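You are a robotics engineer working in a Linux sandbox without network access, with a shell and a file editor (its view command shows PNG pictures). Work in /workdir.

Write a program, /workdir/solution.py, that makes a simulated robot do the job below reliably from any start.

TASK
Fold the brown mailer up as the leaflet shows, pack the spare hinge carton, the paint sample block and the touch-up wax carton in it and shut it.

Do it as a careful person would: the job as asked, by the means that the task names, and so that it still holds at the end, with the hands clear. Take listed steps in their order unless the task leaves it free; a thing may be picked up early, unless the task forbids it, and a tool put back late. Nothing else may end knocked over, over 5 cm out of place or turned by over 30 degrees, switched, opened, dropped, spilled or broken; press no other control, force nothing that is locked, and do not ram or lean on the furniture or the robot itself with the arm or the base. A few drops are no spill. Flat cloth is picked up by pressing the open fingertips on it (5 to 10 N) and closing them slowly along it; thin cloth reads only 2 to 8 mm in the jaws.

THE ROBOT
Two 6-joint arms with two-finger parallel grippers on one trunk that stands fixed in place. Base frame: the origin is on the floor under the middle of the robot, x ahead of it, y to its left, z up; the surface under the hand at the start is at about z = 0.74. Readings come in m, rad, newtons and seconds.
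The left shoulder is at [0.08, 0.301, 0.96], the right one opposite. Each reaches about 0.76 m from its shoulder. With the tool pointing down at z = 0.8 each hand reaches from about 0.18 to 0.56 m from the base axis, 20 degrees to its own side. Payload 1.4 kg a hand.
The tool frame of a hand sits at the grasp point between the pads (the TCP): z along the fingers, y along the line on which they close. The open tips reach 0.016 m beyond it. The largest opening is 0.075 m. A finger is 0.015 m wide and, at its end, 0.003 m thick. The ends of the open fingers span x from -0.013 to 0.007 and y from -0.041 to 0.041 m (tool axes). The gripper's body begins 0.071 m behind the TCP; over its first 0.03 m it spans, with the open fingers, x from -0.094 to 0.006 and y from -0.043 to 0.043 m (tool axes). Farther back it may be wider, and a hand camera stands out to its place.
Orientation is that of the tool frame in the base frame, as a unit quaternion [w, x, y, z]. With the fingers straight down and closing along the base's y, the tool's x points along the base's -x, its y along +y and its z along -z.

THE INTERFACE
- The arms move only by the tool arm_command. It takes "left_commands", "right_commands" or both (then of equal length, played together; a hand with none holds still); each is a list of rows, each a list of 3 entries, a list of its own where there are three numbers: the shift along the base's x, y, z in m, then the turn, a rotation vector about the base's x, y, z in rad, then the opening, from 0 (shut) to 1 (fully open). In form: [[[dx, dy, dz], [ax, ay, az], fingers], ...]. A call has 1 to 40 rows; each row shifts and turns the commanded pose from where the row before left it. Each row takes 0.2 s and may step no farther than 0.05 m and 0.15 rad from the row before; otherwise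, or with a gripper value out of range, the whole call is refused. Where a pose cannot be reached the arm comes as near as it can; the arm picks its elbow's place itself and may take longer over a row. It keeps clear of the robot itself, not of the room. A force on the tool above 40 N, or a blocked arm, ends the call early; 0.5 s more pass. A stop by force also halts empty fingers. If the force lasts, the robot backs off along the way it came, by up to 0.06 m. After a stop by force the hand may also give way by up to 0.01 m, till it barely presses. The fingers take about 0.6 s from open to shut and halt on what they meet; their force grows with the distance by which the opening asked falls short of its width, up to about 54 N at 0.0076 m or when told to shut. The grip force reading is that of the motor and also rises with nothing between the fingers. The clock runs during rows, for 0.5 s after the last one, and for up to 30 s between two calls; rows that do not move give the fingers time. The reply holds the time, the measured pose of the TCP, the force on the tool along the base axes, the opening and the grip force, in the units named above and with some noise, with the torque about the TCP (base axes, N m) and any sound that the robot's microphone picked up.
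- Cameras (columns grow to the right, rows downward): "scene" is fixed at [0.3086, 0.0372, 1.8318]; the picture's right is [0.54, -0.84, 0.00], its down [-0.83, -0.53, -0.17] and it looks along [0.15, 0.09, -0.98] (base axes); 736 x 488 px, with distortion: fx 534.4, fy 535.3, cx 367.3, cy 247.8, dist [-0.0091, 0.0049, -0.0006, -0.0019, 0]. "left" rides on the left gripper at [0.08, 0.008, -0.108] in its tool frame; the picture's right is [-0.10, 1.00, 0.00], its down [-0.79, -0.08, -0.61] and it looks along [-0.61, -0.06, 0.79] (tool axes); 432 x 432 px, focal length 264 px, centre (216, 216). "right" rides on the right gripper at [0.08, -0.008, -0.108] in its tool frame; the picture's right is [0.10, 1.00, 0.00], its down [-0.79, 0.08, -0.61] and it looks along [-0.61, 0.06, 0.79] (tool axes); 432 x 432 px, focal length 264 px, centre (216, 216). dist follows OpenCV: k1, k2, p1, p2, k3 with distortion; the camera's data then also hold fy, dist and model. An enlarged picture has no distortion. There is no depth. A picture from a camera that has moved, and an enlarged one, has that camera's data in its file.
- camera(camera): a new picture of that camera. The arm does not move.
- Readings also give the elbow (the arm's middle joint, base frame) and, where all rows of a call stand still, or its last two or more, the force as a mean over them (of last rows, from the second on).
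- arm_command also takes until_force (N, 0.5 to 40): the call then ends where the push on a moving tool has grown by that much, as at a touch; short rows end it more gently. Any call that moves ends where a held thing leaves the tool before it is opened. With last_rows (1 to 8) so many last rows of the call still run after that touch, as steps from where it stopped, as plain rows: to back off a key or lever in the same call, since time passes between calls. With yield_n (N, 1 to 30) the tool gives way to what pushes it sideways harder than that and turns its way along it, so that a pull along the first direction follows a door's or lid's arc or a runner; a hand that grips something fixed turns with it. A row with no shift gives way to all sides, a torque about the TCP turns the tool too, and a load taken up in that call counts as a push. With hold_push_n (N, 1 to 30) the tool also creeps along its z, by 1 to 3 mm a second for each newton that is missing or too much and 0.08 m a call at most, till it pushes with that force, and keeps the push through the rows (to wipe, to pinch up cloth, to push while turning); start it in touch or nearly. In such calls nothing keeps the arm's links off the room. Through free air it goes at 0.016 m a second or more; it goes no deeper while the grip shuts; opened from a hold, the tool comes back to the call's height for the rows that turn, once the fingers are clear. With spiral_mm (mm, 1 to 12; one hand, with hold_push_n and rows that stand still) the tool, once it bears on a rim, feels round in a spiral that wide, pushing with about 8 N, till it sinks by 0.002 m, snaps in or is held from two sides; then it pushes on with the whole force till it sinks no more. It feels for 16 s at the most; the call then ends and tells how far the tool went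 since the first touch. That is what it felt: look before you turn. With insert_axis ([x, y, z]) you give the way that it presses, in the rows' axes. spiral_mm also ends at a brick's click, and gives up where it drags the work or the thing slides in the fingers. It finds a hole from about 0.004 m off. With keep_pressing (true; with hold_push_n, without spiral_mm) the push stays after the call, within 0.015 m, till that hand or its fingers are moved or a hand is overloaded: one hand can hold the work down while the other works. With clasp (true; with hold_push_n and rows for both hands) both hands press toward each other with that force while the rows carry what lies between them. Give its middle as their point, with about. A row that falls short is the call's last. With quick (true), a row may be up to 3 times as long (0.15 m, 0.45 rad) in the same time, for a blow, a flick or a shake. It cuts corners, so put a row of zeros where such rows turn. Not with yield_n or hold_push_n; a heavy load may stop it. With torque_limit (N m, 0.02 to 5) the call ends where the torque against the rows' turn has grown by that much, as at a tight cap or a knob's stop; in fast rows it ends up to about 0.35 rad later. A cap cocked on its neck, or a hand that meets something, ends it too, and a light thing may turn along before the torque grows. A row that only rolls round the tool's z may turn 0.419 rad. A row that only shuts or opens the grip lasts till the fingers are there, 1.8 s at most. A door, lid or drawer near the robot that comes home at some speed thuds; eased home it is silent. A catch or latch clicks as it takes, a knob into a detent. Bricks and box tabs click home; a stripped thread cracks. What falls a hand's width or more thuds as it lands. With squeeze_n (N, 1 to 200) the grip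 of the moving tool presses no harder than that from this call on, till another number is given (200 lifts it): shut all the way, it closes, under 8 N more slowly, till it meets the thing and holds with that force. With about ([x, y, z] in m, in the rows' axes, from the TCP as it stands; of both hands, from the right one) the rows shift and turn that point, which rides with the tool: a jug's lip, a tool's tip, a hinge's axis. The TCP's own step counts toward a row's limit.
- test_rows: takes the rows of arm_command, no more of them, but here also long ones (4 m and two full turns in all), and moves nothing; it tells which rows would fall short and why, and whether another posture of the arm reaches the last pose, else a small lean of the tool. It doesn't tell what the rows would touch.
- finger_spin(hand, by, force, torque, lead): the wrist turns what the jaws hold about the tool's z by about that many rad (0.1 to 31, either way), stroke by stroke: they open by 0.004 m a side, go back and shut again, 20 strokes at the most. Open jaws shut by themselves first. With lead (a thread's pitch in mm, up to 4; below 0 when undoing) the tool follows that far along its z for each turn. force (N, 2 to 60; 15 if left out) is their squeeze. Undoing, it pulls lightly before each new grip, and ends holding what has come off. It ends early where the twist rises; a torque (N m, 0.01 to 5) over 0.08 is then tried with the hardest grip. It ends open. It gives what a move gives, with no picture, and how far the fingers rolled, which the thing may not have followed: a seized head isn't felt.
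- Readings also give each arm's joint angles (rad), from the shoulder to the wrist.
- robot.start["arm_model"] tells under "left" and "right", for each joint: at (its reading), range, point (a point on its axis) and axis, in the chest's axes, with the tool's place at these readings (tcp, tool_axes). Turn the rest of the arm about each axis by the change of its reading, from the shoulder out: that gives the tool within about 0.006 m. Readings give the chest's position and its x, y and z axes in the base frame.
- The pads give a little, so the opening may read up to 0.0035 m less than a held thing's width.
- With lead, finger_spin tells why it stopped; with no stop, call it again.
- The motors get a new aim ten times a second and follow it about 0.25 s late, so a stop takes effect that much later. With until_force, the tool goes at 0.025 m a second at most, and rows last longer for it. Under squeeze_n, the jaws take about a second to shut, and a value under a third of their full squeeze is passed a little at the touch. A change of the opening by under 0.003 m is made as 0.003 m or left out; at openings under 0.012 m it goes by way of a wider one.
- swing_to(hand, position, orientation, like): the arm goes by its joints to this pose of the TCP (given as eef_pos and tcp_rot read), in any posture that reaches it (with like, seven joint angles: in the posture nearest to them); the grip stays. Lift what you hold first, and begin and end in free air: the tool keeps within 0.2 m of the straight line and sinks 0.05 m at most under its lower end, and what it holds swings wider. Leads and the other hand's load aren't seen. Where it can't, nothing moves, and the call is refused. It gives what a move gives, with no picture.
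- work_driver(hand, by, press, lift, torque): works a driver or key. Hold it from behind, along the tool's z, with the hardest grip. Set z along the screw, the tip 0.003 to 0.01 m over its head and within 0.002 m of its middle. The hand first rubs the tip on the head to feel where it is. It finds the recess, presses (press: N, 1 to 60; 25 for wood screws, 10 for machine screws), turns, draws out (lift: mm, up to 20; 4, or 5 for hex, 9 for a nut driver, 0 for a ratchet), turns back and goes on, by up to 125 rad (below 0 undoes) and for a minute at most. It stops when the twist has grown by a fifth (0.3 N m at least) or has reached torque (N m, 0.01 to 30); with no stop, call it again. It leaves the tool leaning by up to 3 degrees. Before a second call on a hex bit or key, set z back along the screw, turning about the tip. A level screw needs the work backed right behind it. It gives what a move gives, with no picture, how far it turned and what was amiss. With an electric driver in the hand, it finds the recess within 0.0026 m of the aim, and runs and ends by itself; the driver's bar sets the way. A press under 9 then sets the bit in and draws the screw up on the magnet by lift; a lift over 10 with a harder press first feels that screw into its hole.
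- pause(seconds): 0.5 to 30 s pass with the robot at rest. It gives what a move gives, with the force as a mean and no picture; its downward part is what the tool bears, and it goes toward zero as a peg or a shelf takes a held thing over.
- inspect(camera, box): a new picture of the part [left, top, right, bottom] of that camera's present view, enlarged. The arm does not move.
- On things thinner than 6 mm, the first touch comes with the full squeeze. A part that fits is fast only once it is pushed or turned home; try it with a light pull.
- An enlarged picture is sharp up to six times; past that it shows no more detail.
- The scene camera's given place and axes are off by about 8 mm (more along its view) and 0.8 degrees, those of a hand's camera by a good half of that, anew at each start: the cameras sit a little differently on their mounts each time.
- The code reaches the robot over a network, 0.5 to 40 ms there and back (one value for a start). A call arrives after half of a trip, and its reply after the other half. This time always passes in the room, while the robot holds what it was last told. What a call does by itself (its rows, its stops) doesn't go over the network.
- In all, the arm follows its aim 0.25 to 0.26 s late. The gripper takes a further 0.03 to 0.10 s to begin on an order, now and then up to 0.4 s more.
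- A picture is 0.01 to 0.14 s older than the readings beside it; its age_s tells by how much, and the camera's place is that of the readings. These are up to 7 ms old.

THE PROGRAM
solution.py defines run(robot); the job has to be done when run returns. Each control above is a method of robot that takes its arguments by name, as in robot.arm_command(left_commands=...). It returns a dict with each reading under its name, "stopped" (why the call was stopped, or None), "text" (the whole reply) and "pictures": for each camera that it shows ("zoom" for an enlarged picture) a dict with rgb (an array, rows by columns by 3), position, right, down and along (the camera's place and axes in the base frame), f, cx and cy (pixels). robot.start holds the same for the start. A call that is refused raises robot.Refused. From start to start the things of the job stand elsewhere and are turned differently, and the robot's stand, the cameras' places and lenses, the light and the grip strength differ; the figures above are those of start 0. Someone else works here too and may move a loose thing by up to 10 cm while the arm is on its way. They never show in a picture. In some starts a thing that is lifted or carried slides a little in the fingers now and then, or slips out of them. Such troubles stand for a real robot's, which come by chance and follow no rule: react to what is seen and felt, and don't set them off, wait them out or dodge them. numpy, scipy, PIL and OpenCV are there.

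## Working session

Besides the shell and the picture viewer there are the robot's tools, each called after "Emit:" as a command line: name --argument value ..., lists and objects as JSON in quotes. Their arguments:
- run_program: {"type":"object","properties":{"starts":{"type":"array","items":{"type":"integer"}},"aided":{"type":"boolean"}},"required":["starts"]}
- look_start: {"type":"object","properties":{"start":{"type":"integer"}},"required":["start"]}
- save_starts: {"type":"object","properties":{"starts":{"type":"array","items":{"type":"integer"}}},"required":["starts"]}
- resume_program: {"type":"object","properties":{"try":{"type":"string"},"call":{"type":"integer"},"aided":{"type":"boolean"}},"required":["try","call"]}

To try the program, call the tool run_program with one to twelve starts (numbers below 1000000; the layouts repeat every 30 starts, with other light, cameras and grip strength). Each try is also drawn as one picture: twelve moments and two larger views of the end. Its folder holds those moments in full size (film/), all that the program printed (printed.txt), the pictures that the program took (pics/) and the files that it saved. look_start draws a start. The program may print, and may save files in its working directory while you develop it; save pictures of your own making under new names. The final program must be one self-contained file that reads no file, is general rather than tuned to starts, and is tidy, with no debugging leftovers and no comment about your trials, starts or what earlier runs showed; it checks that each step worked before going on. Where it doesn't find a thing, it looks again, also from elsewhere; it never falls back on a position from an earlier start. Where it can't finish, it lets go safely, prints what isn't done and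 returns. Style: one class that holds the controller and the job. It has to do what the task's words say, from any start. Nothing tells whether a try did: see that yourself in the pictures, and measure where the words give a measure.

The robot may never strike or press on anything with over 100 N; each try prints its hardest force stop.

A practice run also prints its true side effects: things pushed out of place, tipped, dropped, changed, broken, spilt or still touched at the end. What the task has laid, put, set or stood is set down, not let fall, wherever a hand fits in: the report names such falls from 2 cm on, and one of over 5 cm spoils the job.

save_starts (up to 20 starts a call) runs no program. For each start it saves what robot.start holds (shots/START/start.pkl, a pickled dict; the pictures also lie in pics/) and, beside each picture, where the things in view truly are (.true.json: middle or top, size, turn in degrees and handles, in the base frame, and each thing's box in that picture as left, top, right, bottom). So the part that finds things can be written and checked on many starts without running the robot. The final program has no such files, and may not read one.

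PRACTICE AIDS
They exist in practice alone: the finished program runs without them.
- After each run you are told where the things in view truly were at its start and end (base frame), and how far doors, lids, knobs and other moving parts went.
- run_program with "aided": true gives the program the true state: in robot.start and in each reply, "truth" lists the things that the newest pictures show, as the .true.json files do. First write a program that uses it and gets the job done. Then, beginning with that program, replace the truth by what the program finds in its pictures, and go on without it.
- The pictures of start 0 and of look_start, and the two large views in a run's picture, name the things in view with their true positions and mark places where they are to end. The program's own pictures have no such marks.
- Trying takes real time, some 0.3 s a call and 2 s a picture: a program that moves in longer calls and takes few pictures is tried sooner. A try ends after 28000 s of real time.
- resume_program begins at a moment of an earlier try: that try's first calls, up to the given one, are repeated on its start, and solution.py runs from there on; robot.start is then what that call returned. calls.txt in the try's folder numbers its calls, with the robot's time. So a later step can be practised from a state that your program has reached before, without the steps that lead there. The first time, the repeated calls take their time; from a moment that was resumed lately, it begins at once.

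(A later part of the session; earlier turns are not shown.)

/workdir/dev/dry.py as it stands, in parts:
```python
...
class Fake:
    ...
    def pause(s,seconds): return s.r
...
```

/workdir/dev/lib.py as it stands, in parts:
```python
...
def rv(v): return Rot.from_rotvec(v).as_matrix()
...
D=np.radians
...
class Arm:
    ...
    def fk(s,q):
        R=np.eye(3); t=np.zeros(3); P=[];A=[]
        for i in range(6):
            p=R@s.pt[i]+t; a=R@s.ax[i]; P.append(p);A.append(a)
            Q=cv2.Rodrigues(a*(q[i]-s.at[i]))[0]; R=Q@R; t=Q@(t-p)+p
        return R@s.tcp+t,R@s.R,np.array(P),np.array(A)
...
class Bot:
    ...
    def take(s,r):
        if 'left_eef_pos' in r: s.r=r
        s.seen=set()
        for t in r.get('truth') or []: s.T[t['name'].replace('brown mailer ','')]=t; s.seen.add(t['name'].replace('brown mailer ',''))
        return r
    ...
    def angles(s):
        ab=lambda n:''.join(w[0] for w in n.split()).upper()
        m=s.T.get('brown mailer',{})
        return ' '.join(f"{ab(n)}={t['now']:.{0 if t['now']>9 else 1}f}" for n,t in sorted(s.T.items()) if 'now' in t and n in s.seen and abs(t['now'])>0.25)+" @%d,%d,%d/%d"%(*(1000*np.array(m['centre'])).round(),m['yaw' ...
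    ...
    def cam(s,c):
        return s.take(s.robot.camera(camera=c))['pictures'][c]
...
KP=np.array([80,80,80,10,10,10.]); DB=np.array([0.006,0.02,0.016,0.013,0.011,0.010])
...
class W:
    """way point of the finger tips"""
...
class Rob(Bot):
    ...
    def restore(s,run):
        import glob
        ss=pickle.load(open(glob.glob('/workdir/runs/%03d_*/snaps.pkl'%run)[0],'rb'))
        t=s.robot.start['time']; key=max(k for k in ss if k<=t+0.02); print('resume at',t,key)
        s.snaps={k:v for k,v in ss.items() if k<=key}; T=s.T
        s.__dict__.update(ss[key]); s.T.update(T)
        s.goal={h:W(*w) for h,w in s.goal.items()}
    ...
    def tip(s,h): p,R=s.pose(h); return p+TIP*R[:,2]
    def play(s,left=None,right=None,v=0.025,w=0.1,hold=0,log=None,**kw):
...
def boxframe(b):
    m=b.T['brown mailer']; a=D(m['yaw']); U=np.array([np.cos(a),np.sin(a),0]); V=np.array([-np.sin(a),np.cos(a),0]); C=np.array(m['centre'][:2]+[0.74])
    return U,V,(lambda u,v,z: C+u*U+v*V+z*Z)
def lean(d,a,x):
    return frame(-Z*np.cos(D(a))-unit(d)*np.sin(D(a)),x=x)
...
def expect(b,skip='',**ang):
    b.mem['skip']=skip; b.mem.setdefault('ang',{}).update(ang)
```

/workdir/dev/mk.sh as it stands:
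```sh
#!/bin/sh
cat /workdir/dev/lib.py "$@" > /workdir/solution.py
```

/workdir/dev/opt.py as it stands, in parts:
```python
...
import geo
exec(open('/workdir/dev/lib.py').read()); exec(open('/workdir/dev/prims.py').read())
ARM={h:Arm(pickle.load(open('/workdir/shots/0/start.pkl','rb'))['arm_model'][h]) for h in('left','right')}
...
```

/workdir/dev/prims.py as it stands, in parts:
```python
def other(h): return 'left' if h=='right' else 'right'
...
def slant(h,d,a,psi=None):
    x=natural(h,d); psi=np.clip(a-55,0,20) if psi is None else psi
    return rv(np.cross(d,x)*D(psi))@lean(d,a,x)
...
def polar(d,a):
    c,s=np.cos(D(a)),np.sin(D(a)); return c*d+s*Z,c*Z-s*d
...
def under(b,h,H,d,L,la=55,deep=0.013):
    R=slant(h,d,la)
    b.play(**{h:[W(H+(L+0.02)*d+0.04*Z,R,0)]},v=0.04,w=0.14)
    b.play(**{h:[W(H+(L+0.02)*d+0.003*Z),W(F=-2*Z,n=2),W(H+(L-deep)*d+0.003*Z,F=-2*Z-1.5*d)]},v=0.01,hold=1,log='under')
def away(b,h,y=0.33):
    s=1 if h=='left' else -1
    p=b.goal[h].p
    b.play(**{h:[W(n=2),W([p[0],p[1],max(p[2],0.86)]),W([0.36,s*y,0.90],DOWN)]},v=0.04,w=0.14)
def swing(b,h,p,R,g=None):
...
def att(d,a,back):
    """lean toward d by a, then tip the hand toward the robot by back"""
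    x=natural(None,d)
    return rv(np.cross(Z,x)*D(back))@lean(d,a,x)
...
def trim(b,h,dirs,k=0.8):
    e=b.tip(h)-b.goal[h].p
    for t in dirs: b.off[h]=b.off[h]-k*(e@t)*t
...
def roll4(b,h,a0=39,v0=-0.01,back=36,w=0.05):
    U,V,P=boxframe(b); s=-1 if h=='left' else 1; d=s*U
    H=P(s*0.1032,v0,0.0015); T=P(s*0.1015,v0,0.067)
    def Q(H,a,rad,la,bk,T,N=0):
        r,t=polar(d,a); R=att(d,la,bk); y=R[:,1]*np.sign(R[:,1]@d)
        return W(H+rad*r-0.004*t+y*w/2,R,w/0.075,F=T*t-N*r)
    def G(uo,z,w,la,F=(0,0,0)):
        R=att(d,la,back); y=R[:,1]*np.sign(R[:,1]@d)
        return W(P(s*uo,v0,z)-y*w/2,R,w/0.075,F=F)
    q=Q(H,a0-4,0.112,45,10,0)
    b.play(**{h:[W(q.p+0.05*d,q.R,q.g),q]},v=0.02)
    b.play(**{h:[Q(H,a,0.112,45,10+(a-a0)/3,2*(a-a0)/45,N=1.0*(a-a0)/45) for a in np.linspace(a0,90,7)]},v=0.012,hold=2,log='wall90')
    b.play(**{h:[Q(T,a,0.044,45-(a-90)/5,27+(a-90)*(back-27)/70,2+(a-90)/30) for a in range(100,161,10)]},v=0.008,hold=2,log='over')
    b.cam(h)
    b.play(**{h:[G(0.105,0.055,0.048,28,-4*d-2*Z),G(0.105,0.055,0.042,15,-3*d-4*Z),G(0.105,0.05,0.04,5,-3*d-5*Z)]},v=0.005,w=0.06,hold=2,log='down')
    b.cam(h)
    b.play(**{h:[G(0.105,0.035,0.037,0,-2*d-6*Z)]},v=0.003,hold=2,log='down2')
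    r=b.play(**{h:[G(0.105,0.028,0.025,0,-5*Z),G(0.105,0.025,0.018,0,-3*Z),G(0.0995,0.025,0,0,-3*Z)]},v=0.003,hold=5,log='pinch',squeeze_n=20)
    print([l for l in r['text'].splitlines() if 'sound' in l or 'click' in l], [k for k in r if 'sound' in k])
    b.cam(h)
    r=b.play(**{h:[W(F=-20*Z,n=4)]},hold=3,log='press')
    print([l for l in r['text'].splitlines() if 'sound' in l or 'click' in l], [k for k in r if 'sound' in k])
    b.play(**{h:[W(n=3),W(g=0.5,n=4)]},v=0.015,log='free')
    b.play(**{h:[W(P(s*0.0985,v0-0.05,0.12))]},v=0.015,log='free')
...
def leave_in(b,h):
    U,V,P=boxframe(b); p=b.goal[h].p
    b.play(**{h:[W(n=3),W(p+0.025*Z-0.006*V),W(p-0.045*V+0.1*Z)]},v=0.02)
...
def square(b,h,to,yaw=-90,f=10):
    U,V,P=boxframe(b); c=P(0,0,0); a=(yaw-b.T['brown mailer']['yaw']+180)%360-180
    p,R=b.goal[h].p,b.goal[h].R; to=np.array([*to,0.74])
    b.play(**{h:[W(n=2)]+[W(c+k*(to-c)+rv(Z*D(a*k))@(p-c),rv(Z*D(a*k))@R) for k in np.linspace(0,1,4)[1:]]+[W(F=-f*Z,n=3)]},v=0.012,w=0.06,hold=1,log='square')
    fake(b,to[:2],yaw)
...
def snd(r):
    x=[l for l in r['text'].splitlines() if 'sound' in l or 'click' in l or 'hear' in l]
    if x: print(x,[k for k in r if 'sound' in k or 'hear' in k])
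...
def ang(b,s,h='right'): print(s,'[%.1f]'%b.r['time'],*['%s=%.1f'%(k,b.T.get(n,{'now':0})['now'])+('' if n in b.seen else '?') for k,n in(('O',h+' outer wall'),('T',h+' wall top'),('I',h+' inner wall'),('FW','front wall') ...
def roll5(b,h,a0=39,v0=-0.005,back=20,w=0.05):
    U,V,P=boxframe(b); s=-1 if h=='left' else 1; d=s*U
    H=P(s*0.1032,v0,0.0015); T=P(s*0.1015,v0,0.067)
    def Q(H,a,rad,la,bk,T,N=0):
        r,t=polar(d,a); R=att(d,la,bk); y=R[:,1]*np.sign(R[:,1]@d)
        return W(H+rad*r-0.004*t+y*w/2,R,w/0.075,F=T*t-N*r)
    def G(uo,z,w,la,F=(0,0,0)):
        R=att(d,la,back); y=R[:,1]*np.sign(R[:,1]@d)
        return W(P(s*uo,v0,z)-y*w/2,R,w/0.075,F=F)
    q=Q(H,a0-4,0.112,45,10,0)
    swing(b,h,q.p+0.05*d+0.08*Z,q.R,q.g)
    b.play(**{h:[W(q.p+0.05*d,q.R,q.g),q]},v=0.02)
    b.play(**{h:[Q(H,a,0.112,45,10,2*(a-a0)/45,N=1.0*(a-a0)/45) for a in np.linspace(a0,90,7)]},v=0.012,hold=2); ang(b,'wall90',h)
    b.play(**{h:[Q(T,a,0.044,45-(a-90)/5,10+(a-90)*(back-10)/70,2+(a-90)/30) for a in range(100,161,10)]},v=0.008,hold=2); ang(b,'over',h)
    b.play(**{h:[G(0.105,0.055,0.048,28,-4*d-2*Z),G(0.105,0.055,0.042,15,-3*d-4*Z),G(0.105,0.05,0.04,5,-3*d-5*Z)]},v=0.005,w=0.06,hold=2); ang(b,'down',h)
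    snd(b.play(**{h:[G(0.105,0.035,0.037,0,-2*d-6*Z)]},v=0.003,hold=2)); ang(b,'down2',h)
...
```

View /workdir/runs/077_start16/film.png

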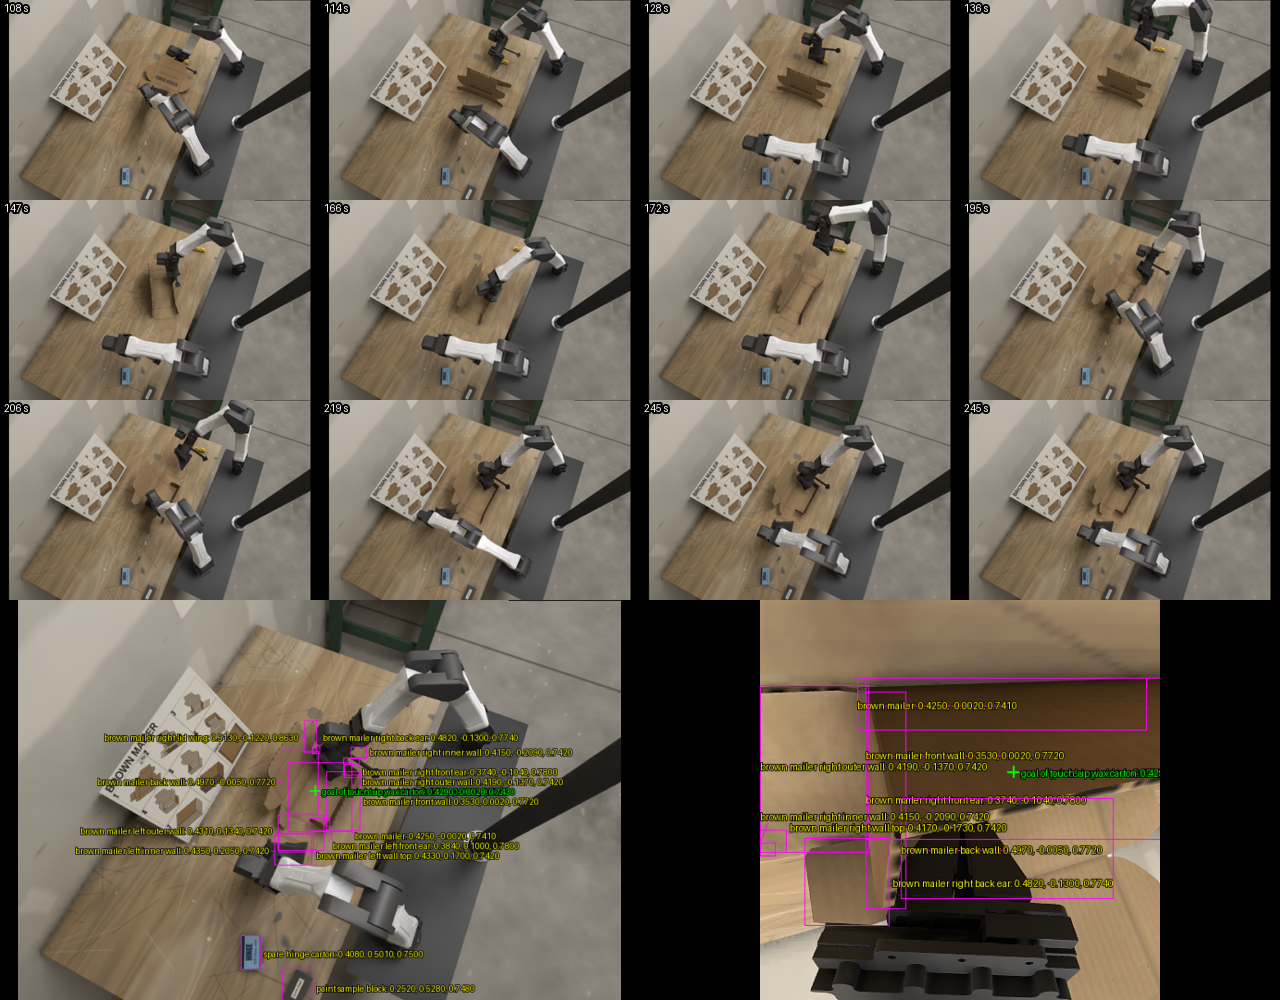

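```bash
cd /workdir; cat >> dev/prims.py <<'EOF'
def corner(R,t):
    C=np.array([R@[x,y,0] for x in(-0.007,0.006) for y in(-0.003,0.003)]); w=np.exp((C@t)/0.001)
    return w@C/w.sum()
def ear(b,h,sv,z=0.022,rad=0.034,dwell=3):
    U,V,P=boxframe(b); s=-1 if h=='left' else 1; d=s*U; n=-sv*V
    name='LR'[s>0]+'FB'[sv>0]+'E'; I=np.interp; T0=0.1/rad
    def Q(a,T,gap=0):
        c,k=np.cos(D(a)),np.sin(D(a)); r=c*d+k*n; t=c*n-k*d
        H=P(s*0.100,sv*I(a,[90,170],[0.0635,0.068]),z)
        R=att(d,I(a,[0,75,110,170],[45,40,38,10]),I(a,[0,45,90,120],[0,15,38,52]))@rv(Z*s*D(I(a,[0,60,110,140],[20,38,38,20]))) if sv>0 else slant(h,d,40,10+np.clip(a,0,140)*10/140)
        return W(H+I(a,[100,150],[rad,0.042])*r-(0.0015+gap)*t-corner(R,t),R,0,F=T*t-0.4*T*Z)
    w=Q(-12,0,0.02); expect(b,name)
    b.play(**{h:[W(w.p+0.06*d+0.07*Z,w.R,0),W(w.p+0.05*d),w]},v=0.03,w=0.14)
    b.play(**{h:[Q(a,T0*min(1,(a+12)/25)) for a in range(-12,50,14)]},v=0.01,hold=1,log='ear45')
    trim(b,h,[U,V],0.6)
    b.play(**{h:[Q(a,T0) for a in range(58,101,14)]},v=0.01,hold=1,log='ear100')
    trim(b,h,[U,V],0.6)
    b.play(**{h:[Q(a,T0) for a in (115,130,145,158)]+[Q(170,3.5)]+[W(F=Q(170,3.5).F,n=dwell)]+[Q(150,1.8),Q(130,1.2),Q(110,0.6),Q(90,0),Q(80,0,0.008)]},v=0.008,hold=1,log='earback')
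    b.off[h]=np.zeros(3); p=b.goal[h].p
    b.play(**{h:[W(p+0.04*d+0.01*Z),W(p+0.06*d+0.08*Z-0.03*V)]},v=0.03); expect(b,'',**{name:90})
def back_up(b,h):
    U,V,P=boxframe(b); s=-1 if h=='left' else 1; d=s*U
    R=att(d,50,0)@rv(Z*s*D(38)); o=corner(R,-V)
    Q=lambda v,F=0,u=0.082,z=0.032: W(P(s*u,v,z)-o,R,0,F=-F*V)
    b.play(**{h:[Q(0.0,u=0.2,z=0.07),Q(0.10,u=0.19,z=0.04),Q(0.10)]},v=0.03,w=0.14)
    b.play(**{h:[Q(0.08),Q(0.063,2.5)]},v=0.008,hold=2,log='wallup')
    b.play(**{h:[Q(0.067,0.5),Q(0.077)]},v=0.003)
    b.play(**{h:[Q(0.10),Q(0.10,u=0.19,z=0.04),Q(0.0,u=0.2,z=0.07)]},v=0.03,log='walloff')
def hold_in(b,h,u=-0.035,v=0.005,f=15):
    U,V,P=boxframe(b); s=1 if h=='left' else -1
    R=att(-s*U,12,24); p=P(s*u,v,0.003)
    swing(b,h,p-0.045*V+0.1*Z,R,0)
    b.play(**{h:[W(p+0.025*Z-0.006*V),W(p,n=3),W(F=-f*Z,n=3)]},v=0.02,log='hold')
def side_under(b,h,v0=-0.02):
    U,V,P=boxframe(b); s=-1 if h=='left' else 1; d=s*U; o=other(h)
    R=lean(-V,6,-d); p=P(-s*0.04,-0.071,0.042)
    swing(b,o,p+0.07*Z,R,0.6)
    b.play(**{o:[W(p),W(g=0,n=6)]},v=0.015,squeeze_n=15,log='pinch')
    b.play(**{o:[W(P(-s*0.04,-0.0615,0.042)),W(P(-s*0.04,-0.058,0.075))]},v=0.01,hold=2,log='up')
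    under(b,h,P(s*0.1032,v0,0),d,0.1345,deep=0.02)
    b.play(**{o:[W(P(-s*0.04,-0.0615,0.046)),W(P(-s*0.04,-0.0615,0.042),lean(V,6,-d),F=-4*Z,n=4)]},v=0.015,hold=1,log='down')
    b.play(**{o:[W(g=0.5,n=4),W(p+0.07*Z)]},v=0.015,log='open')
    hold_in(b,o,f=18)
EOF
cat > dev/j3.py <<'EOF'
def main(robot):
    b=Rob(robot); b.restore(76); U,V,P=boxframe(b); L,R='left','right'
    square(b,R,(0.39,0),f=0); p=b.goal[R].p; b.play(right=[W(g=0.5,n=4),W(p+0.07*Z)],v=0.02); away(b,R,0.28); b.cam('scene')
    hold_in(b,L); ear(b,R,1); ear(b,R,-1); b.cam(R); print(b.angles())
    leave_in(b,L); away(b,L)
    hold_in(b,R); ear(b,L,1); ear(b,L,-1); b.cam(L); print(b.angles())
    back_up(b,L); leave_in(b,R); away(b,R)
    side_under(b,R)
    roll5(b,R,a0=6,fresh=True)
EOF
python3 - <<'EOF'
s=open('/workdir/dev/prims.py').read()
s=s.replace("def roll5(b,h,a0=39,v0=-0.005,back=20,w=0.05):","def roll5(b,h,a0=39,v0=-0.005,back=20,w=0.05,fresh=False):")
s=s.replace("""    q=Q(H,a0-4,0.112,45,10,0)
    swing(b,h,q.p+0.05*d+0.08*Z,q.R,q.g)
    b.play(**{h:[W(q.p+0.05*d,q.R,q.g),q]},v=0.02)
    b.play(**{h:[Q(H,a,0.112,45,10,2*(a-a0)/45,N=1.0*(a-a0)/45) for a in np.linspace(a0,90,7)]},v=0.012,hold=2); ang""","""    if fresh:
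        def Q0(a,la,bk,T,w):
            r,t=polar(d,a); R=att(d,la,bk); y=R[:,1]*np.sign(R[:,1]@d)
            return W(H+0.112*r-0.004*t+y*w/2,R,w/0.075,F=T*t)
        b.play(**{h:[Q0(a,55-a/6,a/6,2*min(1,a/18),w*np.clip((a-15)/45,0,1)) for a in range(6,61,6)]},v=0.012,hold=1); ang(b,'wall60',h); a0=60
        b.play(**{h:[Q(H,a,0.112,45,10,2,N=1.0*(a-a0)/30) for a in np.linspace(a0,90,4)]},v=0.012,hold=1)
    else:
        q=Q(H,a0-4,0.112,45,10,0)
        swing(b,h,q.p+0.05*d+0.08*Z,q.R,q.g)
        b.play(**{h:[W(q.p+0.05*d,q.R,q.g),q]},v=0.02)
        b.play(**{h:[Q(H,a,0.112,45,10,2*(a-a0)/45,N=1.0*(a-a0)/45) for a in np.linspace(a0,90,7)]},v=0.012,hold=2)
    ang""")
open('/workdir/dev/prims.py','w').write(s)
EOF
sh dev/mk.sh dev/prims.py dev/j3.py; python3 dev/dry.py 16 165.5 2>&1 | cut -c1-250
```

```text
52
lines;
IK~ square r.tip/FW=0@1 r.fing/FW=0@1 r.plate/FW=0@1 of 8
IK~ earback r.tip/BW=4@11 of 26
IKtight None right -1 0.19
IK~ earback r.fing/FW=0@8 r.tip/FW=0@10 of 23
IK~ hold r.body/RFE=5@8 of 11
IK~ earback l.tip/BW=4@11 l.cam/FW=6@11 of 26
IKtight None left -1 0.19
IK~ earback l.fing/FW=0@8 l.tip/FW=0@10 of 23
IK~ wallup l.fing/BW=0@5 l.fing/LBE=0@5 l.tip/BW=0@5 l.fing/LLW=0@6 l.body/LLW=3@6 l.tip/LBE=5@6 l.fing/L=7@6 of 6
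IK~ back_up:637 l.tip/BW=0@1 l.tip/LBE=6@1 l.fing/BW=0@1 l.fing/L=7@1 l.fing/LBE=0@1 l.fing/LLW=2@1 l.body/LLW=3@1 of 6
IK~ leave_in:468 r.body/RFE=5@1 of 10
IK~ swing:248 l.plate/LLW=0@6 l.body/LLW=0@7 l.tip/LFE=3@10 l.tip/FW=4@11 l.wrist/TF=0@11 of 20
IK~ pinch l.tip/FW=2@6 l.fing/FW=0@6 l.plate/FW=0@6 of 11
IK~ up l.tip/FW=0@1 l.fing/FW=0@1 l.plate/FW=0@1 of 5
IK~ under r.tip/RIW=0@9 r.fing/RIW=2@10 r.plate/RIW=2@10 of 10
IK~ down l.tip/FW=0@1 l.fing/FW=0@2 l.plate/FW=0@2 of 6
IK~ hold l.body/LFE=5@8 of 11
IK~ roll5:556 r.tip/RIW=1@1 r.fing/RIW=5@1 r.plate/RIW=5@1 of 11
IK~ roll5:564 r.tip/RBE=7@8 r.body/RLW=7@8 of 8
IK~ roll5:565 r.tip/RFE=2@4 r.tip/RBE=7@1 r.fing/RFE=6@10 of 10
IK~ roll5:566 r.tip/RFE=2@1 r.fing/RFE=3@2 r.plate/RBE=6@6 of 6
| last: ['IK~ roll5:56', 'down2 [294.0']
```

```bash
cd /workdir; cat >> dev/prims.py <<'EOF'
def home(b,h):
    U,V,P=boxframe(b); s=-1 if h=='left' else 1
    b.play(**{h:[W(P(s*0.2,-0.07,0.14),att(s*U,10,10))]},v=0.04,w=0.14)
EOF
sed -i 's/square(b,R,(0.39,0),f=0)/square(b,R,(0.405,0),f=0)/; s/back_up(b,L); leave_in/back_up(b,L); home(b,L); leave_in/' dev/j3.py; sh dev/mk.sh dev/prims.py dev/j3.py; python3 dev/dry.py 16 165.5 2>&1 | cut -c1-250 | grep -v "roll5\|under\|pinch\|up l\|down l"
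```

```text
49
lines;
IK~ square r.tip/FW=0@1 r.fing/FW=0@1 r.plate/FW=0@1 of 8
IK~ earback r.tip/BW=4@11 of 26
IK~ earback r.fing/FW=0@8 r.tip/FW=0@10 of 23
IK~ hold r.body/RFE=5@8 of 11
IK~ earback l.tip/BW=4@11 l.cam/FW=6@11 of 26
IK~ earback l.fing/FW=0@8 l.tip/FW=0@10 of 23
IK~ back_up:637 l.tip/BW=0@1 l.tip/LBE=6@1 l.fing/BW=0@1 l.fing/L=7@1 l.fing/LBE=0@1 l.fing/LLW=2@1 l.body/LLW=3@1 of 6
IK~ leave_in:468 r.body/RFE=5@1 of 10
IK~ hold l.body/LFE=5@8 of 11
```

Emit:
resume_program --try "076_start16" --call 58 --aided true

```text
start 16: the program ran to its end; ended at 301 s after 53 calls; force stops 0; side effects: spares is still touched; spares right side is still touched; spares right inner is still touched; picture: runs/078_start16/film.png
truly, at the start (base frame, m): brown mailer middle [0.429, -0.071, 0.741], turned 0.0 degrees; spare hinge carton middle [0.408, 0.501, 0.75], turned -63.0 degrees; brown mailer inside top [0.429, -0.067, 0.743], turned 0.0 degrees; paint sample block middle [0.252, 0.528, 0.748], turned -93.0 degrees; touch-up wax carton middle [0.399, -0.301, 0.749], turned 15.0 degrees; brown mailer left wall top middle [0.257, -0.071, 0.741], turned to 0.0 degrees (shut 90.0, open 0.0); brown mailer left outer wall middle [0.293, -0.071, 0.741], turned to 0.0 degrees (shut 90.0, open 0.0); brown mailer left inner wall middle [0.222, -0.071, 0.741], turned to 0.0 degrees (shut 90.0, open 0.0); brown mailer left back ear middle [0.301, 0.021, 0.741], turned to 0.0 degrees (shut 90.0, open 0.0); brown mailer left front ear middle [0.302, -0.164, 0.741], turned to -0.0 degrees (shut 90.0, open 0.0); brown mailer back wall middle [0.429, 0.023, 0.741], turned to -0.0 degrees (shut 90.0, open 0.0); brown mailer left lid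 wing middle [0.312, 0.116, 0.741], turned to 0.0 degrees (shut 90.0, open 0.0); brown mailer front wall middle [0.429, -0.165, 0.741], turned to 0.0 degrees (shut 90.0, open 0.0); brown mailer lid middle [0.429, 0.115, 0.741], turned to -0.0 degrees (shut 90.0, open 0.0); brown mailer right outer wall middle [0.565, -0.071, 0.741], turned to 0.0 degrees (shut 90.0, open 0.0); brown mailer right back ear middle [0.556, 0.022, 0.741], turned to 0.0 degrees (shut 90.0, open 0.0)
truly, at the end (base frame, m): brown mailer middle [0.426, 0.002, 0.741], turned -85.0 degrees; spare hinge carton middle [0.408, 0.501, 0.75], turned -63.0 degrees; brown mailer inside top [0.43, 0.003, 0.743], turned -85.0 degrees; paint sample block middle [0.252, 0.528, 0.748], turned -93.0 degrees; touch-up wax carton middle [0.326, -0.439, 0.749], turned 10.0 degrees; brown mailer right wall top middle [0.434, -0.098, 0.81], turned to 16.6 degrees (shut 90.0, open 0.0); brown mailer right inner wall middle [0.432, -0.068, 0.801], turned to 94.7 degrees (shut 90.0, open 0.0); brown mailer right outer wall middle [0.434, -0.1, 0.774], turned to 91.0 degrees (shut 90.0, open 0.0); brown mailer right front ear middle [0.397, -0.091, 0.773], turned to 110.3 degrees (shut 90.0, open 0.0); brown mailer left front ear middle [0.383, 0.098, 0.773], turned to 91.8 degrees (shut 90.0, open 0.0); brown mailer front wall middle [0.364, -0.003, 0.774], turned to 88.5 degrees (shut 90.0, open 0.0); brown mailer right back ear middle [0.484, -0.092, 0.782], turned to 92.9 degrees (shut 90.0, open 0.0); brown mailer back wall middle [0.501, 0.009, 0.771], turned to 64.4 degrees (shut 90.0, open 0.0); brown mailer left outer wall middle [0.415, 0.138, 0.742], turned to 0.7 degrees (shut 90.0, open 0.0); brown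 mailer left back ear middle [0.489, 0.136, 0.77], turned to 1.8 degrees (shut 90.0, open 0.0); brown mailer right lid wing middle [0.543, -0.105, 0.858], turned to -0.0 degrees (shut 90.0, open 0.0)
truly, parts that move: brown mailer left wall top turns from 90 (shut) to 0 (open) degrees: 0 at the start, 0 to 0 on the way, -0 at the end; brown mailer left outer wall turns from 90 (shut) to 0 (open) degrees: 0 at the start, 0 to 1.2 on the way, 0.7 at the end; brown mailer left inner wall turns from 90 (shut) to 0 (open) degrees: 0 at the start, 0 to 0 on the way, 0 at the end; brown mailer left back ear turns from 90 (shut) to 0 (open) degrees: 0 at the start, -12.7 to 15.8 on the way, 1.8 at the end; brown mailer left front ear turns from 90 (shut) to 0 (open) degrees: -0 at the start, -13.3 to 92.6 on the way, 91.8 at the end; brown mailer back wall turns from 90 (shut) to 0 (open) degrees: -0 at the start, -0 to 89.3 on the way, 64.4 at the end; brown mailer left lid wing turns from 90 (shut) to 0 (open) degrees: 0 at the start, 0 to 0.8 on the way, 0.8 at the end; brown mailer front wall turns from 90 (shut) to 0 (open) degrees: 0 at the start, 0 to 93.1 on the way, 88.5 at the end
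r45[197.9] r: e[6 2 1] F[-5 -2  2] BW=49 FW=93 LBE=-5.3 LFE=-12.6 RBE=76 RFE=42 @421,-1,741/-86
ear100[199.9] r: e[-7  2 -1] F[ 3 -2 -1] BW=49 FW=91 LBE=-5.3 LFE=-12.6 RBE=76 RFE=84 @421,-1,741/-86
earback[205.2] r: e[-1  0 -1] F[ 2  0 -1] BW=49 FW=71 LBE=-5.3 LFE=-12.5 RBE=76 RFE=91 @421,-1,741/-86
BW=49 FW=71 LBE=-5.3 LFE=-12.5 RBE=76 RFE=91 @421,-1,741/-86
hold[216.7] r: e[-7  2  4] F[-3 -2 20] BW=50 FW=71 LFE=-12.5 L=9.0 RBE=76 RFE=91 @422,-1,741/-86
ear45[221.8] l: e[-24  -9  -8] F[ 3  1 -2] BW=49 FW=71 LBE=-5.2 LFE=-12.5 RBE=76 RFE=91 @426,-3,741/-89
ear100[223.9] l: e[-9 -7 -3] F[0 1 2] BW=49 FW=71 LBE=-5.2 LFE=-12.5 RBE=76 RFE=91 @426,-3,741/-89
earback[229.9] l: e[ 2  1 -1] F[-2  0  0] BW=49 FW=80 LBE=-5.2 LFE=-12.5 RBE=76 RFE=91 @426,-3,741/-89
ear45[235.8] l: e[6 0 3] F[-4  2  2] BW=49 FW=92 LBE=-5.3 LFE=41 RBE=76 RFE=91 @426,-3,741/-89
ear100[237.7] l: e[-6 -1 -1] F[2 3 0] BW=49 FW=92 LBE=-5.3 LFE=93 RBE=76 RFE=91 @426,-3,741/-89
earback[243.1] l: e[-1  1 -3] F[ 2 -1 -3] BW=50 FW=71 LBE=-5.3 LFE=92 RBE=76 RFE=91 @426,-3,741/-89
BW=50 FW=71 LFE=92 RBE=76 RFE=91 @426,-3,741/-89
wallup[249.9] l: e[ 4 -2  3] F[8 1 0] BW=84 FW=71 LBE=16 LFE=92 LLW=0.8 RBE=76 RFE=91 @426,-4,741/-89
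walloff[253.9] l: e[-3 -2 -2] F[ 3  1 -1] BW=71 FW=71 LBE=2.0 LFE=92 RBE=76 RFE=91 @426,-4,741/-89
pinch[269.8] l: e[ 2  1 -1] F[0 1 3] w2.6 BW=69 FW=84 LBE=1.8 LFE=92 LLW=0.8 L=7.1 RBE=75 RFE=91 @421,-1,741/-86
up[271.7] l: e[ 0  1 -2] F[ 0  0 -2] w2.6 BW=66 FW=71 LBE=1.8 LFE=92 L=7.1 RBE=75 RFE=91 @427,-2,757/-86 t14
under[276.6] r: e[ -4   1 -11] F[ 3 -2 -2] BW=65 FW=71 LBE=1.8 LFE=92 RBE=75 RFE=91 ROW=0.3 @427,0,757/-86 t14
down[279.0] l: e[2 4 0] F[-5  3  4] w3.2 BW=65 FW=92 LBE=1.8 LFE=92 RBE=75 RFE=91 RIW=2.9 ROW=5.3 RWT=3.3 @425,0,742/-85 t1
open[281.4] l: e[ 3 -2 -3] F[ 0  1 -2] BW=65 FW=89 LFE=92 L=7.2 RBE=75 RFE=91 RIW=2.6 ROW=3.2 RWT=2.7 @425,1,746/-85 t5
hold[287.6] l: e[-9  2 -2] F[-4  2 21] BW=65 FW=89 LBE=1.8 LFE=92 LOW=0.7 RBE=75 RFE=91 RIW=2.5 ROW=6.0 RWT=2.9 @426,2,741/-85
wall60 [290.8] O=55.3 T=8.4 I=7.6 FW=88.9 BW=64.6 FE=90.7 BE=75.4 t 0 [ 4 -2 -1] w50.2 [-2  6  3]
wall90 [292.9] O=82.2 T=7.5 I=6.8 FW=88.9 BW=64.5 FE=90.7 BE=85.7 t 0 [ 4 -1 -1] w50.2 [-3  4 -4]
over [295.4] O=90.4 T=47.9 I=22.2 FW=88.9 BW=64.5 FE=90.7 BE=98.0 t 0 [4 0 3] w50.3 [-8  7 -1]
down [298.4] O=90.8 T=23.7 I=83.7 FW=88.6 BW=64.4 FE=104.3 BE=93.7 t 0 [-4 -6 11] w39.6 [-2 13 13]
down2 [300.5] O=91.0 T=16.6 I=94.7 FW=88.5 BW=64.4 FE=110.3 BE=92.9 t 0 [-5 -7 20] w37.1 [-4 14 27]
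```

```bash
cd /workdir; head -8 runs/078_start16/printed.txt | cut -c1-170; sed -n 58,72p runs/078_start16/calls.txt | cut -c1-40 | tr '\n' ';'
```

```text
resume at 165.5 165.5
square[167.9] r: e[ 1  2 -1] F[ 3  3 -1] w2.6 BW=80 FW=88 LFE=-12.6 LOW=0.4 L=9 RBE=-12.5 TF=0.9 @409,-6,741/-92
hold[179.2] l: e[-7  4 -2] F[-5  4 20] BW=80 FW=88 LBE=-12.6 LFE=-12.6 LOW=0.4 L=9 RFE=-12.7 @409,-6,741/-92
ear45[184.1] r: e[-22   6  -8] F[ 4 -2 -2] BW=84 FW=88 LBE=-12.6 LFE=-12.6 LOW=0.4 RBE=58 RFE=-12.7 @409,-6,741/-92
ear100[186.2] r: e[-14   3 -10] F[ 0 -2  1] BW=76 FW=88 LBE=-12.6 LFE=-12.6 LOW=0.4 RBE=79 RFE=-12.7 @409,-6,741/-92
earback[192.2] r: e[ 0  1 -2] F[-2  0  2] BW=49 FW=88 LBE=-5.3 LFE=-12.6 RBE=76 RFE=-12.7 @421,-2,741/-86
ear45[197.9] r: e[6 2 1] F[-5 -2  2] BW=49 FW=93 LBE=-5.3 LFE=-12.6 RBE=76 RFE=42 @421,-1,741/-86
ear100[199.9] r: e[-7  2 -1] F[ 3 -2 -1] BW=49 FW=91 LBE=-5.3 LFE=-12.6 RBE=76 RFE=84 @421,-1,741/-86
58 165.5 s arm_command;59 167.9 s arm_command;60 170.2 s arm_command;61 173.9 s arm_command;62 173.9 s camera;63 176.5 s arm_command;64 179.2 s arm_command;65 182.2 s arm_command;66 184.1 s arm_command;67 186.2 s arm_command;68 192.2 s arm_command;69 193.7 s arm_command;70 196.0 s arm_command;71 197.9 s arm_command;72 199.9 s arm_command;
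```

```bash
cd /workdir
cat >> dev/prims.py <<'EOF'
def compliance(b,h):
    q=b.q[h]; p,R,P,Ax=b.A[h].fk(q); J=np.cross(Ax,p+TIP*R[:,2]-P).T
    return J@np.diag(1/KP)@J.T
def track(b,h,ws,fmax=6,S=np.eye(3),Fi=None,gain=0.7,v=0.01,show=None,**kw):
    """follows ws, one call each, learning the load"""
    Fi=np.zeros(3) if Fi is None else Fi; S=np.array(S).T
    for w in ws:
        F=w.F+Fi; n=np.linalg.norm(F[:2])
        if n>fmax: F[:2]*=fmax/n; Fi=F-w.F
        snd(b.play(**{h:W(w.p,w.R,w.g,F,w.n)},v=v,**kw))
        e=b.goal[h].p-b.tip(h)
        if show: print('  ',np.round(-1000*e).astype(int),F.round(1),*['%.0f'%b.T.get(k,{'now':0})['now'] for k in show])
        Fi=Fi+gain*S@np.linalg.solve(S.T@compliance(b,h)@S,S.T@e)
    return Fi
def ear(b,h,sv,z=0.022,rad=0.036,dwell=3):
    U,V,P=boxframe(b); s=-1 if h=='left' else 1; d=s*U; n=-sv*V
    name='LR'[s>0]+'FB'[sv>0]+'E'; I=np.interp; T0=0.07/rad
    show=[h+(' back' if sv>0 else ' front')+' ear',('back' if sv>0 else 'front')+' wall'] if sv>0 else None
    def Q(a,T,gap=0):
        c,k=np.cos(D(a)),np.sin(D(a)); r=c*d+k*n; t=c*n-k*d
        H=P(s*0.100,sv*I(a,[90,170],[0.0635,0.066]),z)
        R=att(d,I(a,[0,75,110,170],[45,40,38,10]),I(a,[0,45,90,120],[0,15,38,52]))@rv(Z*s*D(I(a,[0,60,110,140],[20,38,38,20]))) if sv>0 else slant(h,d,40,10+np.clip(a,0,140)*10/140)
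        return W(H+I(a,[100,150],[rad,0.042])*r-(0.0015+gap)*t-corner(R,t),R,0,F=T*t)
    w=Q(-12,0,0.02); expect(b,name)
    b.play(**{h:[W(w.p+0.06*d+0.07*Z,w.R,0),W(w.p+0.05*d),w]},v=0.03,w=0.14)
    Fi=track(b,h,[Q(a,T0*min(1,(a+12)/25)) for a in range(-12,171,14)]+[Q(175,T0)],fmax=4,show=show)
    b.play(**{h:[Q(150,1.8),Q(130,1.2),Q(110,0.6),Q(90,0),Q(80,0,0.008)]},v=0.008,hold=1,log='earback')
    p=b.goal[h].p
    b.play(**{h:[W(p+0.04*d+0.01*Z),W(p+0.06*d+0.08*Z-0.03*V)]},v=0.03); expect(b,'',**{name:90})
EOF
cat > dev/j4.py <<'EOF'
def main(robot):
    b=Rob(robot); b.restore(78); U,V,P=boxframe(b); L,R='left','right'
    ear(b,R,1); ear(b,R,-1); b.cam(R); print(b.angles())
    leave_in(b,L); away(b,L)
    hold_in(b,R); ear(b,L,1); ear(b,L,-1); b.cam(L); print(b.angles())
    back_up(b,L); home(b,L); leave_in(b,R); away(b,R)
    side_under(b,R)
    roll5(b,R,a0=6,fresh=True)
EOF
sh dev/mk.sh dev/prims.py dev/j4.py; python3 dev/dry.py 16 179.2 2>&1 | cut -c1-250 | grep -v "IK~"
```

```text
76
lines;
```

Emit:
resume_program --try "078_start16" --call 64 --aided true

```text
start 16: the program ran to its end; ended at 326 s after 99 calls; force stops 0; side effects: spares is still touched; spares right side is still touched; spares right inner is still touched; spares flap is still touched; picture: runs/079_start16/film.png
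truly, at the start (base frame, m): brown mailer middle [0.429, -0.071, 0.741], turned 0.0 degrees; spare hinge carton middle [0.408, 0.501, 0.75], turned -63.0 degrees; brown mailer inside top [0.429, -0.067, 0.743], turned 0.0 degrees; paint sample block middle [0.252, 0.528, 0.748], turned -93.0 degrees; touch-up wax carton middle [0.399, -0.301, 0.749], turned 15.0 degrees; brown mailer left wall top middle [0.257, -0.071, 0.741], turned to 0.0 degrees (shut 90.0, open 0.0); brown mailer left outer wall middle [0.293, -0.071, 0.741], turned to 0.0 degrees (shut 90.0, open 0.0); brown mailer left inner wall middle [0.222, -0.071, 0.741], turned to 0.0 degrees (shut 90.0, open 0.0); brown mailer left back ear middle [0.301, 0.021, 0.741], turned to 0.0 degrees (shut 90.0, open 0.0); brown mailer left front ear middle [0.302, -0.164, 0.741], turned to -0.0 degrees (shut 90.0, open 0.0); brown mailer back wall middle [0.429, 0.023, 0.741], turned to -0.0 degrees (shut 90.0, open 0.0); brown mailer left lid wing middle [0.312, 0.116, 0.741], turned to 0.0 degrees (shut 90.0, open 0.0); brown mailer front wall middle [0.429, -0.165, 0.741], turned to 0.0 degrees (shut 90.0, open 0.0); brown mailer lid middle [0.429, 0.115, 0.741], turned to -0.0 degrees (shut 90.0, open 0.0); brown mailer right outer wall middle [0.565, -0.071, 0.741], turned to 0.0 degrees (shut 90.0, open 0.0); brown mailer right back ear middle [0.556, 0.022, 0.741], turned to 0.0 degrees (shut 90.0, open 0.0)
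truly, at the end (base frame, m): brown mailer middle [0.414, 0.004, 0.741], turned -87.0 degrees; spare hinge carton middle [0.408, 0.501, 0.75], turned -63.0 degrees; brown mailer inside top [0.418, 0.004, 0.743], turned -87.0 degrees; paint sample block middle [0.252, 0.528, 0.748], turned -93.0 degrees; touch-up wax carton middle [0.326, -0.439, 0.749], turned 10.0 degrees; brown mailer right inner wall middle [0.419, -0.077, 0.782], turned to 82.7 degrees (shut 90.0, open 0.0); brown mailer right front ear middle [0.385, -0.098, 0.773], turned to 89.5 degrees (shut 90.0, open 0.0); brown mailer right outer wall middle [0.42, -0.1, 0.774], turned to 89.5 degrees (shut 90.0, open 0.0); brown mailer right wall top middle [0.42, -0.097, 0.808], turned to 66.7 degrees (shut 90.0, open 0.0); brown mailer right back ear middle [0.459, -0.093, 0.777], turned to 91.4 degrees (shut 90.0, open 0.0); brown mailer left front ear middle [0.374, 0.101, 0.773], turned to 91.5 degrees (shut 90.0, open 0.0); brown mailer front wall middle [0.352, 0.0, 0.774], turned to 88.8 degrees (shut 90.0, open 0.0); brown mailer left back ear middle [0.448, 0.107, 0.777], turned to 86.4 degrees (shut 90.0, open 0.0); brown mailer back wall middle [0.481, 0.007, 0.774], turned to 81.2 degrees (shut 90.0, open 0.0); brown mailer left outer wall middle [0.407, 0.14, 0.742], turned to 0.5 degrees (shut 90.0, open 0.0); brown mailer right lid wing middle [0.495, -0.108, 0.866], turned to -0.0 degrees (shut 90.0, open 0.0)
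truly, parts that move: brown mailer left wall top turns from 90 (shut) to 0 (open) degrees: 0 at the start, 0 to 0 on the way, -0 at the end; brown mailer left outer wall turns from 90 (shut) to 0 (open) degrees: 0 at the start, 0 to 1.2 on the way, 0.5 at the end; brown mailer left inner wall turns from 90 (shut) to 0 (open) degrees: 0 at the start, 0 to 0 on the way, 0 at the end; brown mailer left back ear turns from 90 (shut) to 0 (open) degrees: 0 at the start, -12.6 to 165.4 on the way, 86.4 at the end; brown mailer left front ear turns from 90 (shut) to 0 (open) degrees: -0 at the start, -12.6 to 172 on the way, 91.5 at the end; brown mailer back wall turns from 90 (shut) to 0 (open) degrees: -0 at the start, -0 to 84 on the way, 81.2 at the end; brown mailer left lid wing turns from 90 (shut) to 0 (open) degrees: 0 at the start, 0 to 0 on the way, -0 at the end; brown mailer front wall turns from 90 (shut) to 0 (open) degrees: 0 at the start, 0 to 92.2 on the way, 88.8 at the end
0.9 LFE=-12.6 LOW=0.3 L=8.9 RFE=88 @412,-6,741/-91
BW=66 FW=77 LBE=-10.9 LFE=-12.6 LOW=0.3 L=8.9 RBE=92 RFE=88 @412,-6,741/-91
hold[229.4] r: e[-7  1  5] F[-2 -2 21] BW=67 FW=77 LBE=-10.9 LFE=-12.6 LOW=0.3 L=8.9 RBE=92 RFE=88 @415,-4,741/-91
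   [-3 -2 -6] [0. 0. 0.] 3 79
   [-4  0 -4] [-1.   0.8  1.1] 12 79
   [-8 -2  2] [-1.4  0.6  1.7] 31 79
   [-5 -2  3] [-0.1 -0.   1.1] 38 79
   [ 1  3 -1] [ 1.  -0.7  0.2] 39 79
   [2 0 2] [ 1.3 -1.6  0.1] 54 79
   [5 0 2] [ 1.7 -1.9 -0.2] 63 79
   [3 0 1] [ 1.5 -1.7  0. ] 77 79
   [2 0 2] [ 1.6 -1.5  0.1] 89 79
   [ 1 -1  1] [ 2.1 -1.7 -0.3] 104 79
   [ 5 -1  6] [ 2.4 -1.3 -0.3] 120 79
   [11 -3 10] [ 2.9 -1.3 -1.1] 139 74
   [ 5 -2  3] [ 1.4 -0.1 -0.5] 150 74
   [2 1 2] [0.1 1.2 0.5] 164 74
   [ 0  8 -4] [0.  1.1 0.3] 165 74
earback[249.3] l: e[ 2 -2 -1] F[-3  0  1] BW=74 FW=77 LBE=87 LFE=-12.5 LOW=0.3 RBE=92 RFE=88 @415,-4,741/-91
earback[268.7] l: e[-1  0 -2] F[ 2  0 -2] BW=74 FW=72 LBE=87 LFE=92 LOW=0.3 L=8.8 RBE=92 RFE=88 @415,-4,741/-91
BW=74 FW=72 LFE=92 LOW=0.3 L=8.8 RBE=92 RFE=88 @415,-4,741/-91
wallup[275.5] l: e[ 2  1 -4] F[ 8  0 -2] BW=84 FW=72 LBE=87 LFE=92 LOW=0.3 RBE=92 RFE=88 @415,-4,741/-91
walloff[279.6] l: e[-4 -2 -1] F[ 2  1 -2] BW=80 FW=72 LBE=87 LFE=92 LOW=0.3 RBE=92 RFE=88 @415,-4,741/-91
pinch[295.7] l: e[2 2 2] F[-1  1  3] w2.9 BW=80 FW=84 LBE=86 LFE=92 L=7.2 RBE=92 RFE=88 @410,-1,741/-88
up[297.6] l: e[ 1  2 -2] F[-1  0 -2] w2.9 BW=80 FW=72 LBE=86 LFE=92 LOW=0.3 L=7.3 RBE=92 RFE=88 @417,-3,756/-87 t13
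under[302.5] r: e[-7 -1 -9] F[ 3 -4 -2] BW=80 FW=73 LBE=86 LFE=92 LOW=0.3 L=7.3 RBE=92 RFE=88 ROW=0.5 @416,2,757/-87 t13
down[304.4] l: e[2 6 1] F[-4  4  4] w3.6 BW=80 FW=92 LBE=86 LFE=92 LOW=0.3 L=7.4 RBE=92 RFE=88 RIW=2.8 ROW=5.8 RWT=3.2 @414,2,741/-87
open[306.8] l: e[ 3 -1 -3] F[ 0  1 -1] BW=80 FW=89 LBE=86 LFE=92 LOW=0.4 L=7.4 RBE=92 RFE=88 RIW=2.8 ROW=4.8 RWT=3.2 @414,3,742/-87
hold[313.1] l: e[-9  4 -2] F[-3  3 21] BW=80 FW=89 LBE=86 LFE=92 LOW=0.5 L=7.4 RBE=92 RFE=88 RIW=2.8 ROW=5.6 RWT=3.2 @414,4,741/-87
wall60 [316.2] O=55.3 T=8.4 I=7.5 FW=88.8 BW=80.0 FE=88.4 BE=92.4 t 0 [ 4 -2 -1] w50.0 [-2  5  2]
wall90 [318.3] O=82.7 T=7.2 I=6.4 FW=88.8 BW=80.0 FE=89.0 BE=92.4 t 0 [ 4 -2 -2] w50.0 [-4  4 -4]
over [321.0] O=90.3 T=55.9 I=13.2 FW=88.8 BW=80.1 FE=89.9 BE=93.0 t 0 [4 1 2] w50.2 [-10   4  -1]
down [323.9] O=90.4 T=70.4 I=53.0 FW=88.8 BW=81.0 FE=90.2 BE=94.8 t 0 [-3 -4  6] w39.4 [-5 11  1]
down2 [326.1] O=89.6 T=66.7 I=82.7 FW=88.8 BW=81.2 FE=89.5 BE=91.4 t 0 [-2 -2  4] w36.6 [-9 11 -6]
```

```bash
cd /workdir; head -18 runs/079_start16/printed.txt | cut -c1-130; grep -n "268.7\|275.5\|279.6\|313.1\|326.1" runs/079_start16/calls.txt | cut -c1-50
```

```text
resume at 179.2 179.2
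   [-4  2 -5] [0. 0. 0.] -12 80
   [-6  2 -3] [-0.9 -0.7  1.1] -12 81
   [-8  3  0] [-1.2 -0.7  1.6] -12 84
   [0 2 3] [-0.1 -0.4  1.4] -12 84
   [ 1 -3  2] [ 0.3 -0.1  0.9] -12 84
   [-1  0 -1] [ 1.1  1.5 -0.1] -12 84
   [ 6 -1  2] [1.5 1.4 0.2] -12 84
   [ 7 -2  3] [1.3 1.4 0.3] -12 84
   [ 4 -1  2] [1.1 1.5 0.4] -12 84
   [-2  0  0] [0.9 1.  0.6] -12 84
   [3 1 3] [1.8 1.1 0.2] -12 84
   [ 7  8 10] [1.9 0.6 0.1] -12 80
   [7 3 6] [ 1.1 -1.   0.4] -12 80
   [-1  6  5] [ 0.1 -1.9  0.8] -12 68
   [0 1 4] [ 2.3 -1.7 -1.5] -12 66
earback[198.9] r: e[4 0 0] F[-2  2  0] BW=66 FW=88 LBE=-10.9 LFE=-12.6 LOW=0.3 L=9.0 RFE=-12.7 @412,-6,741/-91
earback[218.1] r: e[-4  1 -3] F[ 2  2 -2] BW=66 FW=77 LBE=-10.9 LFE=-12.6 LOW=0.3 L=8.9 RFE=88 @412,-6,741/-91
140:140 268.7 s arm_command
144:144 275.5 s arm_command
146:146 279.6 s arm_command
158:158 313.1 s arm_command
163:163 326.1 s arm_command
```

```bash
cd /workdir
python3 - <<'EOF'
s=open('/workdir/dev/prims.py').read()
s=s.replace("""    Fi=track(b,h,[Q(a,T0*min(1,(a+12)/25)) for a in range(-12,171,14)]+[Q(175,T0)],fmax=4,show=show)
    b.play(**{h:[Q(150,1.8),Q(130,1.2)""","""    Fi=track(b,h,[Q(a,T0*min(1,(a+12)/25)) for a in list(range(-12,143,14))+([152,152] if sv>0 else [156,170,175])],fmax=4,gain=0.5)
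    if sv>0: b.take(b.robot.pause(seconds=10)); b.cam(h); print(b.angles())
    b.play(**{h:[Q(145,1.8),Q(130,1.2)""")
s=s.replace("""    b.play(**{h:[Q(0.08),Q(0.063,2.5)]},v=0.008,hold=2,log='wallup')
    b.play(**{h:[Q(0.067,0.5),Q(0.077)]},v=0.003)""","""    track(b,h,[Q(0.08),Q(0.07,1),Q(0.063,2),Q(0.059,2.5),Q(0.057,2.5)],fmax=4.5,gain=0.5); print('wallup',b.angles())
    b.play(**{h:[Q(0.063,0.5),Q(0.077)]},v=0.003)""")
open('/workdir/dev/prims.py','w').write(s)
EOF
sh dev/mk.sh dev/prims.py dev/j4.py; python3 dev/dry.py 16 179.2 2>&1 | cut -c1-250 | grep -v "IK~"
```

```text
48
lines;
```

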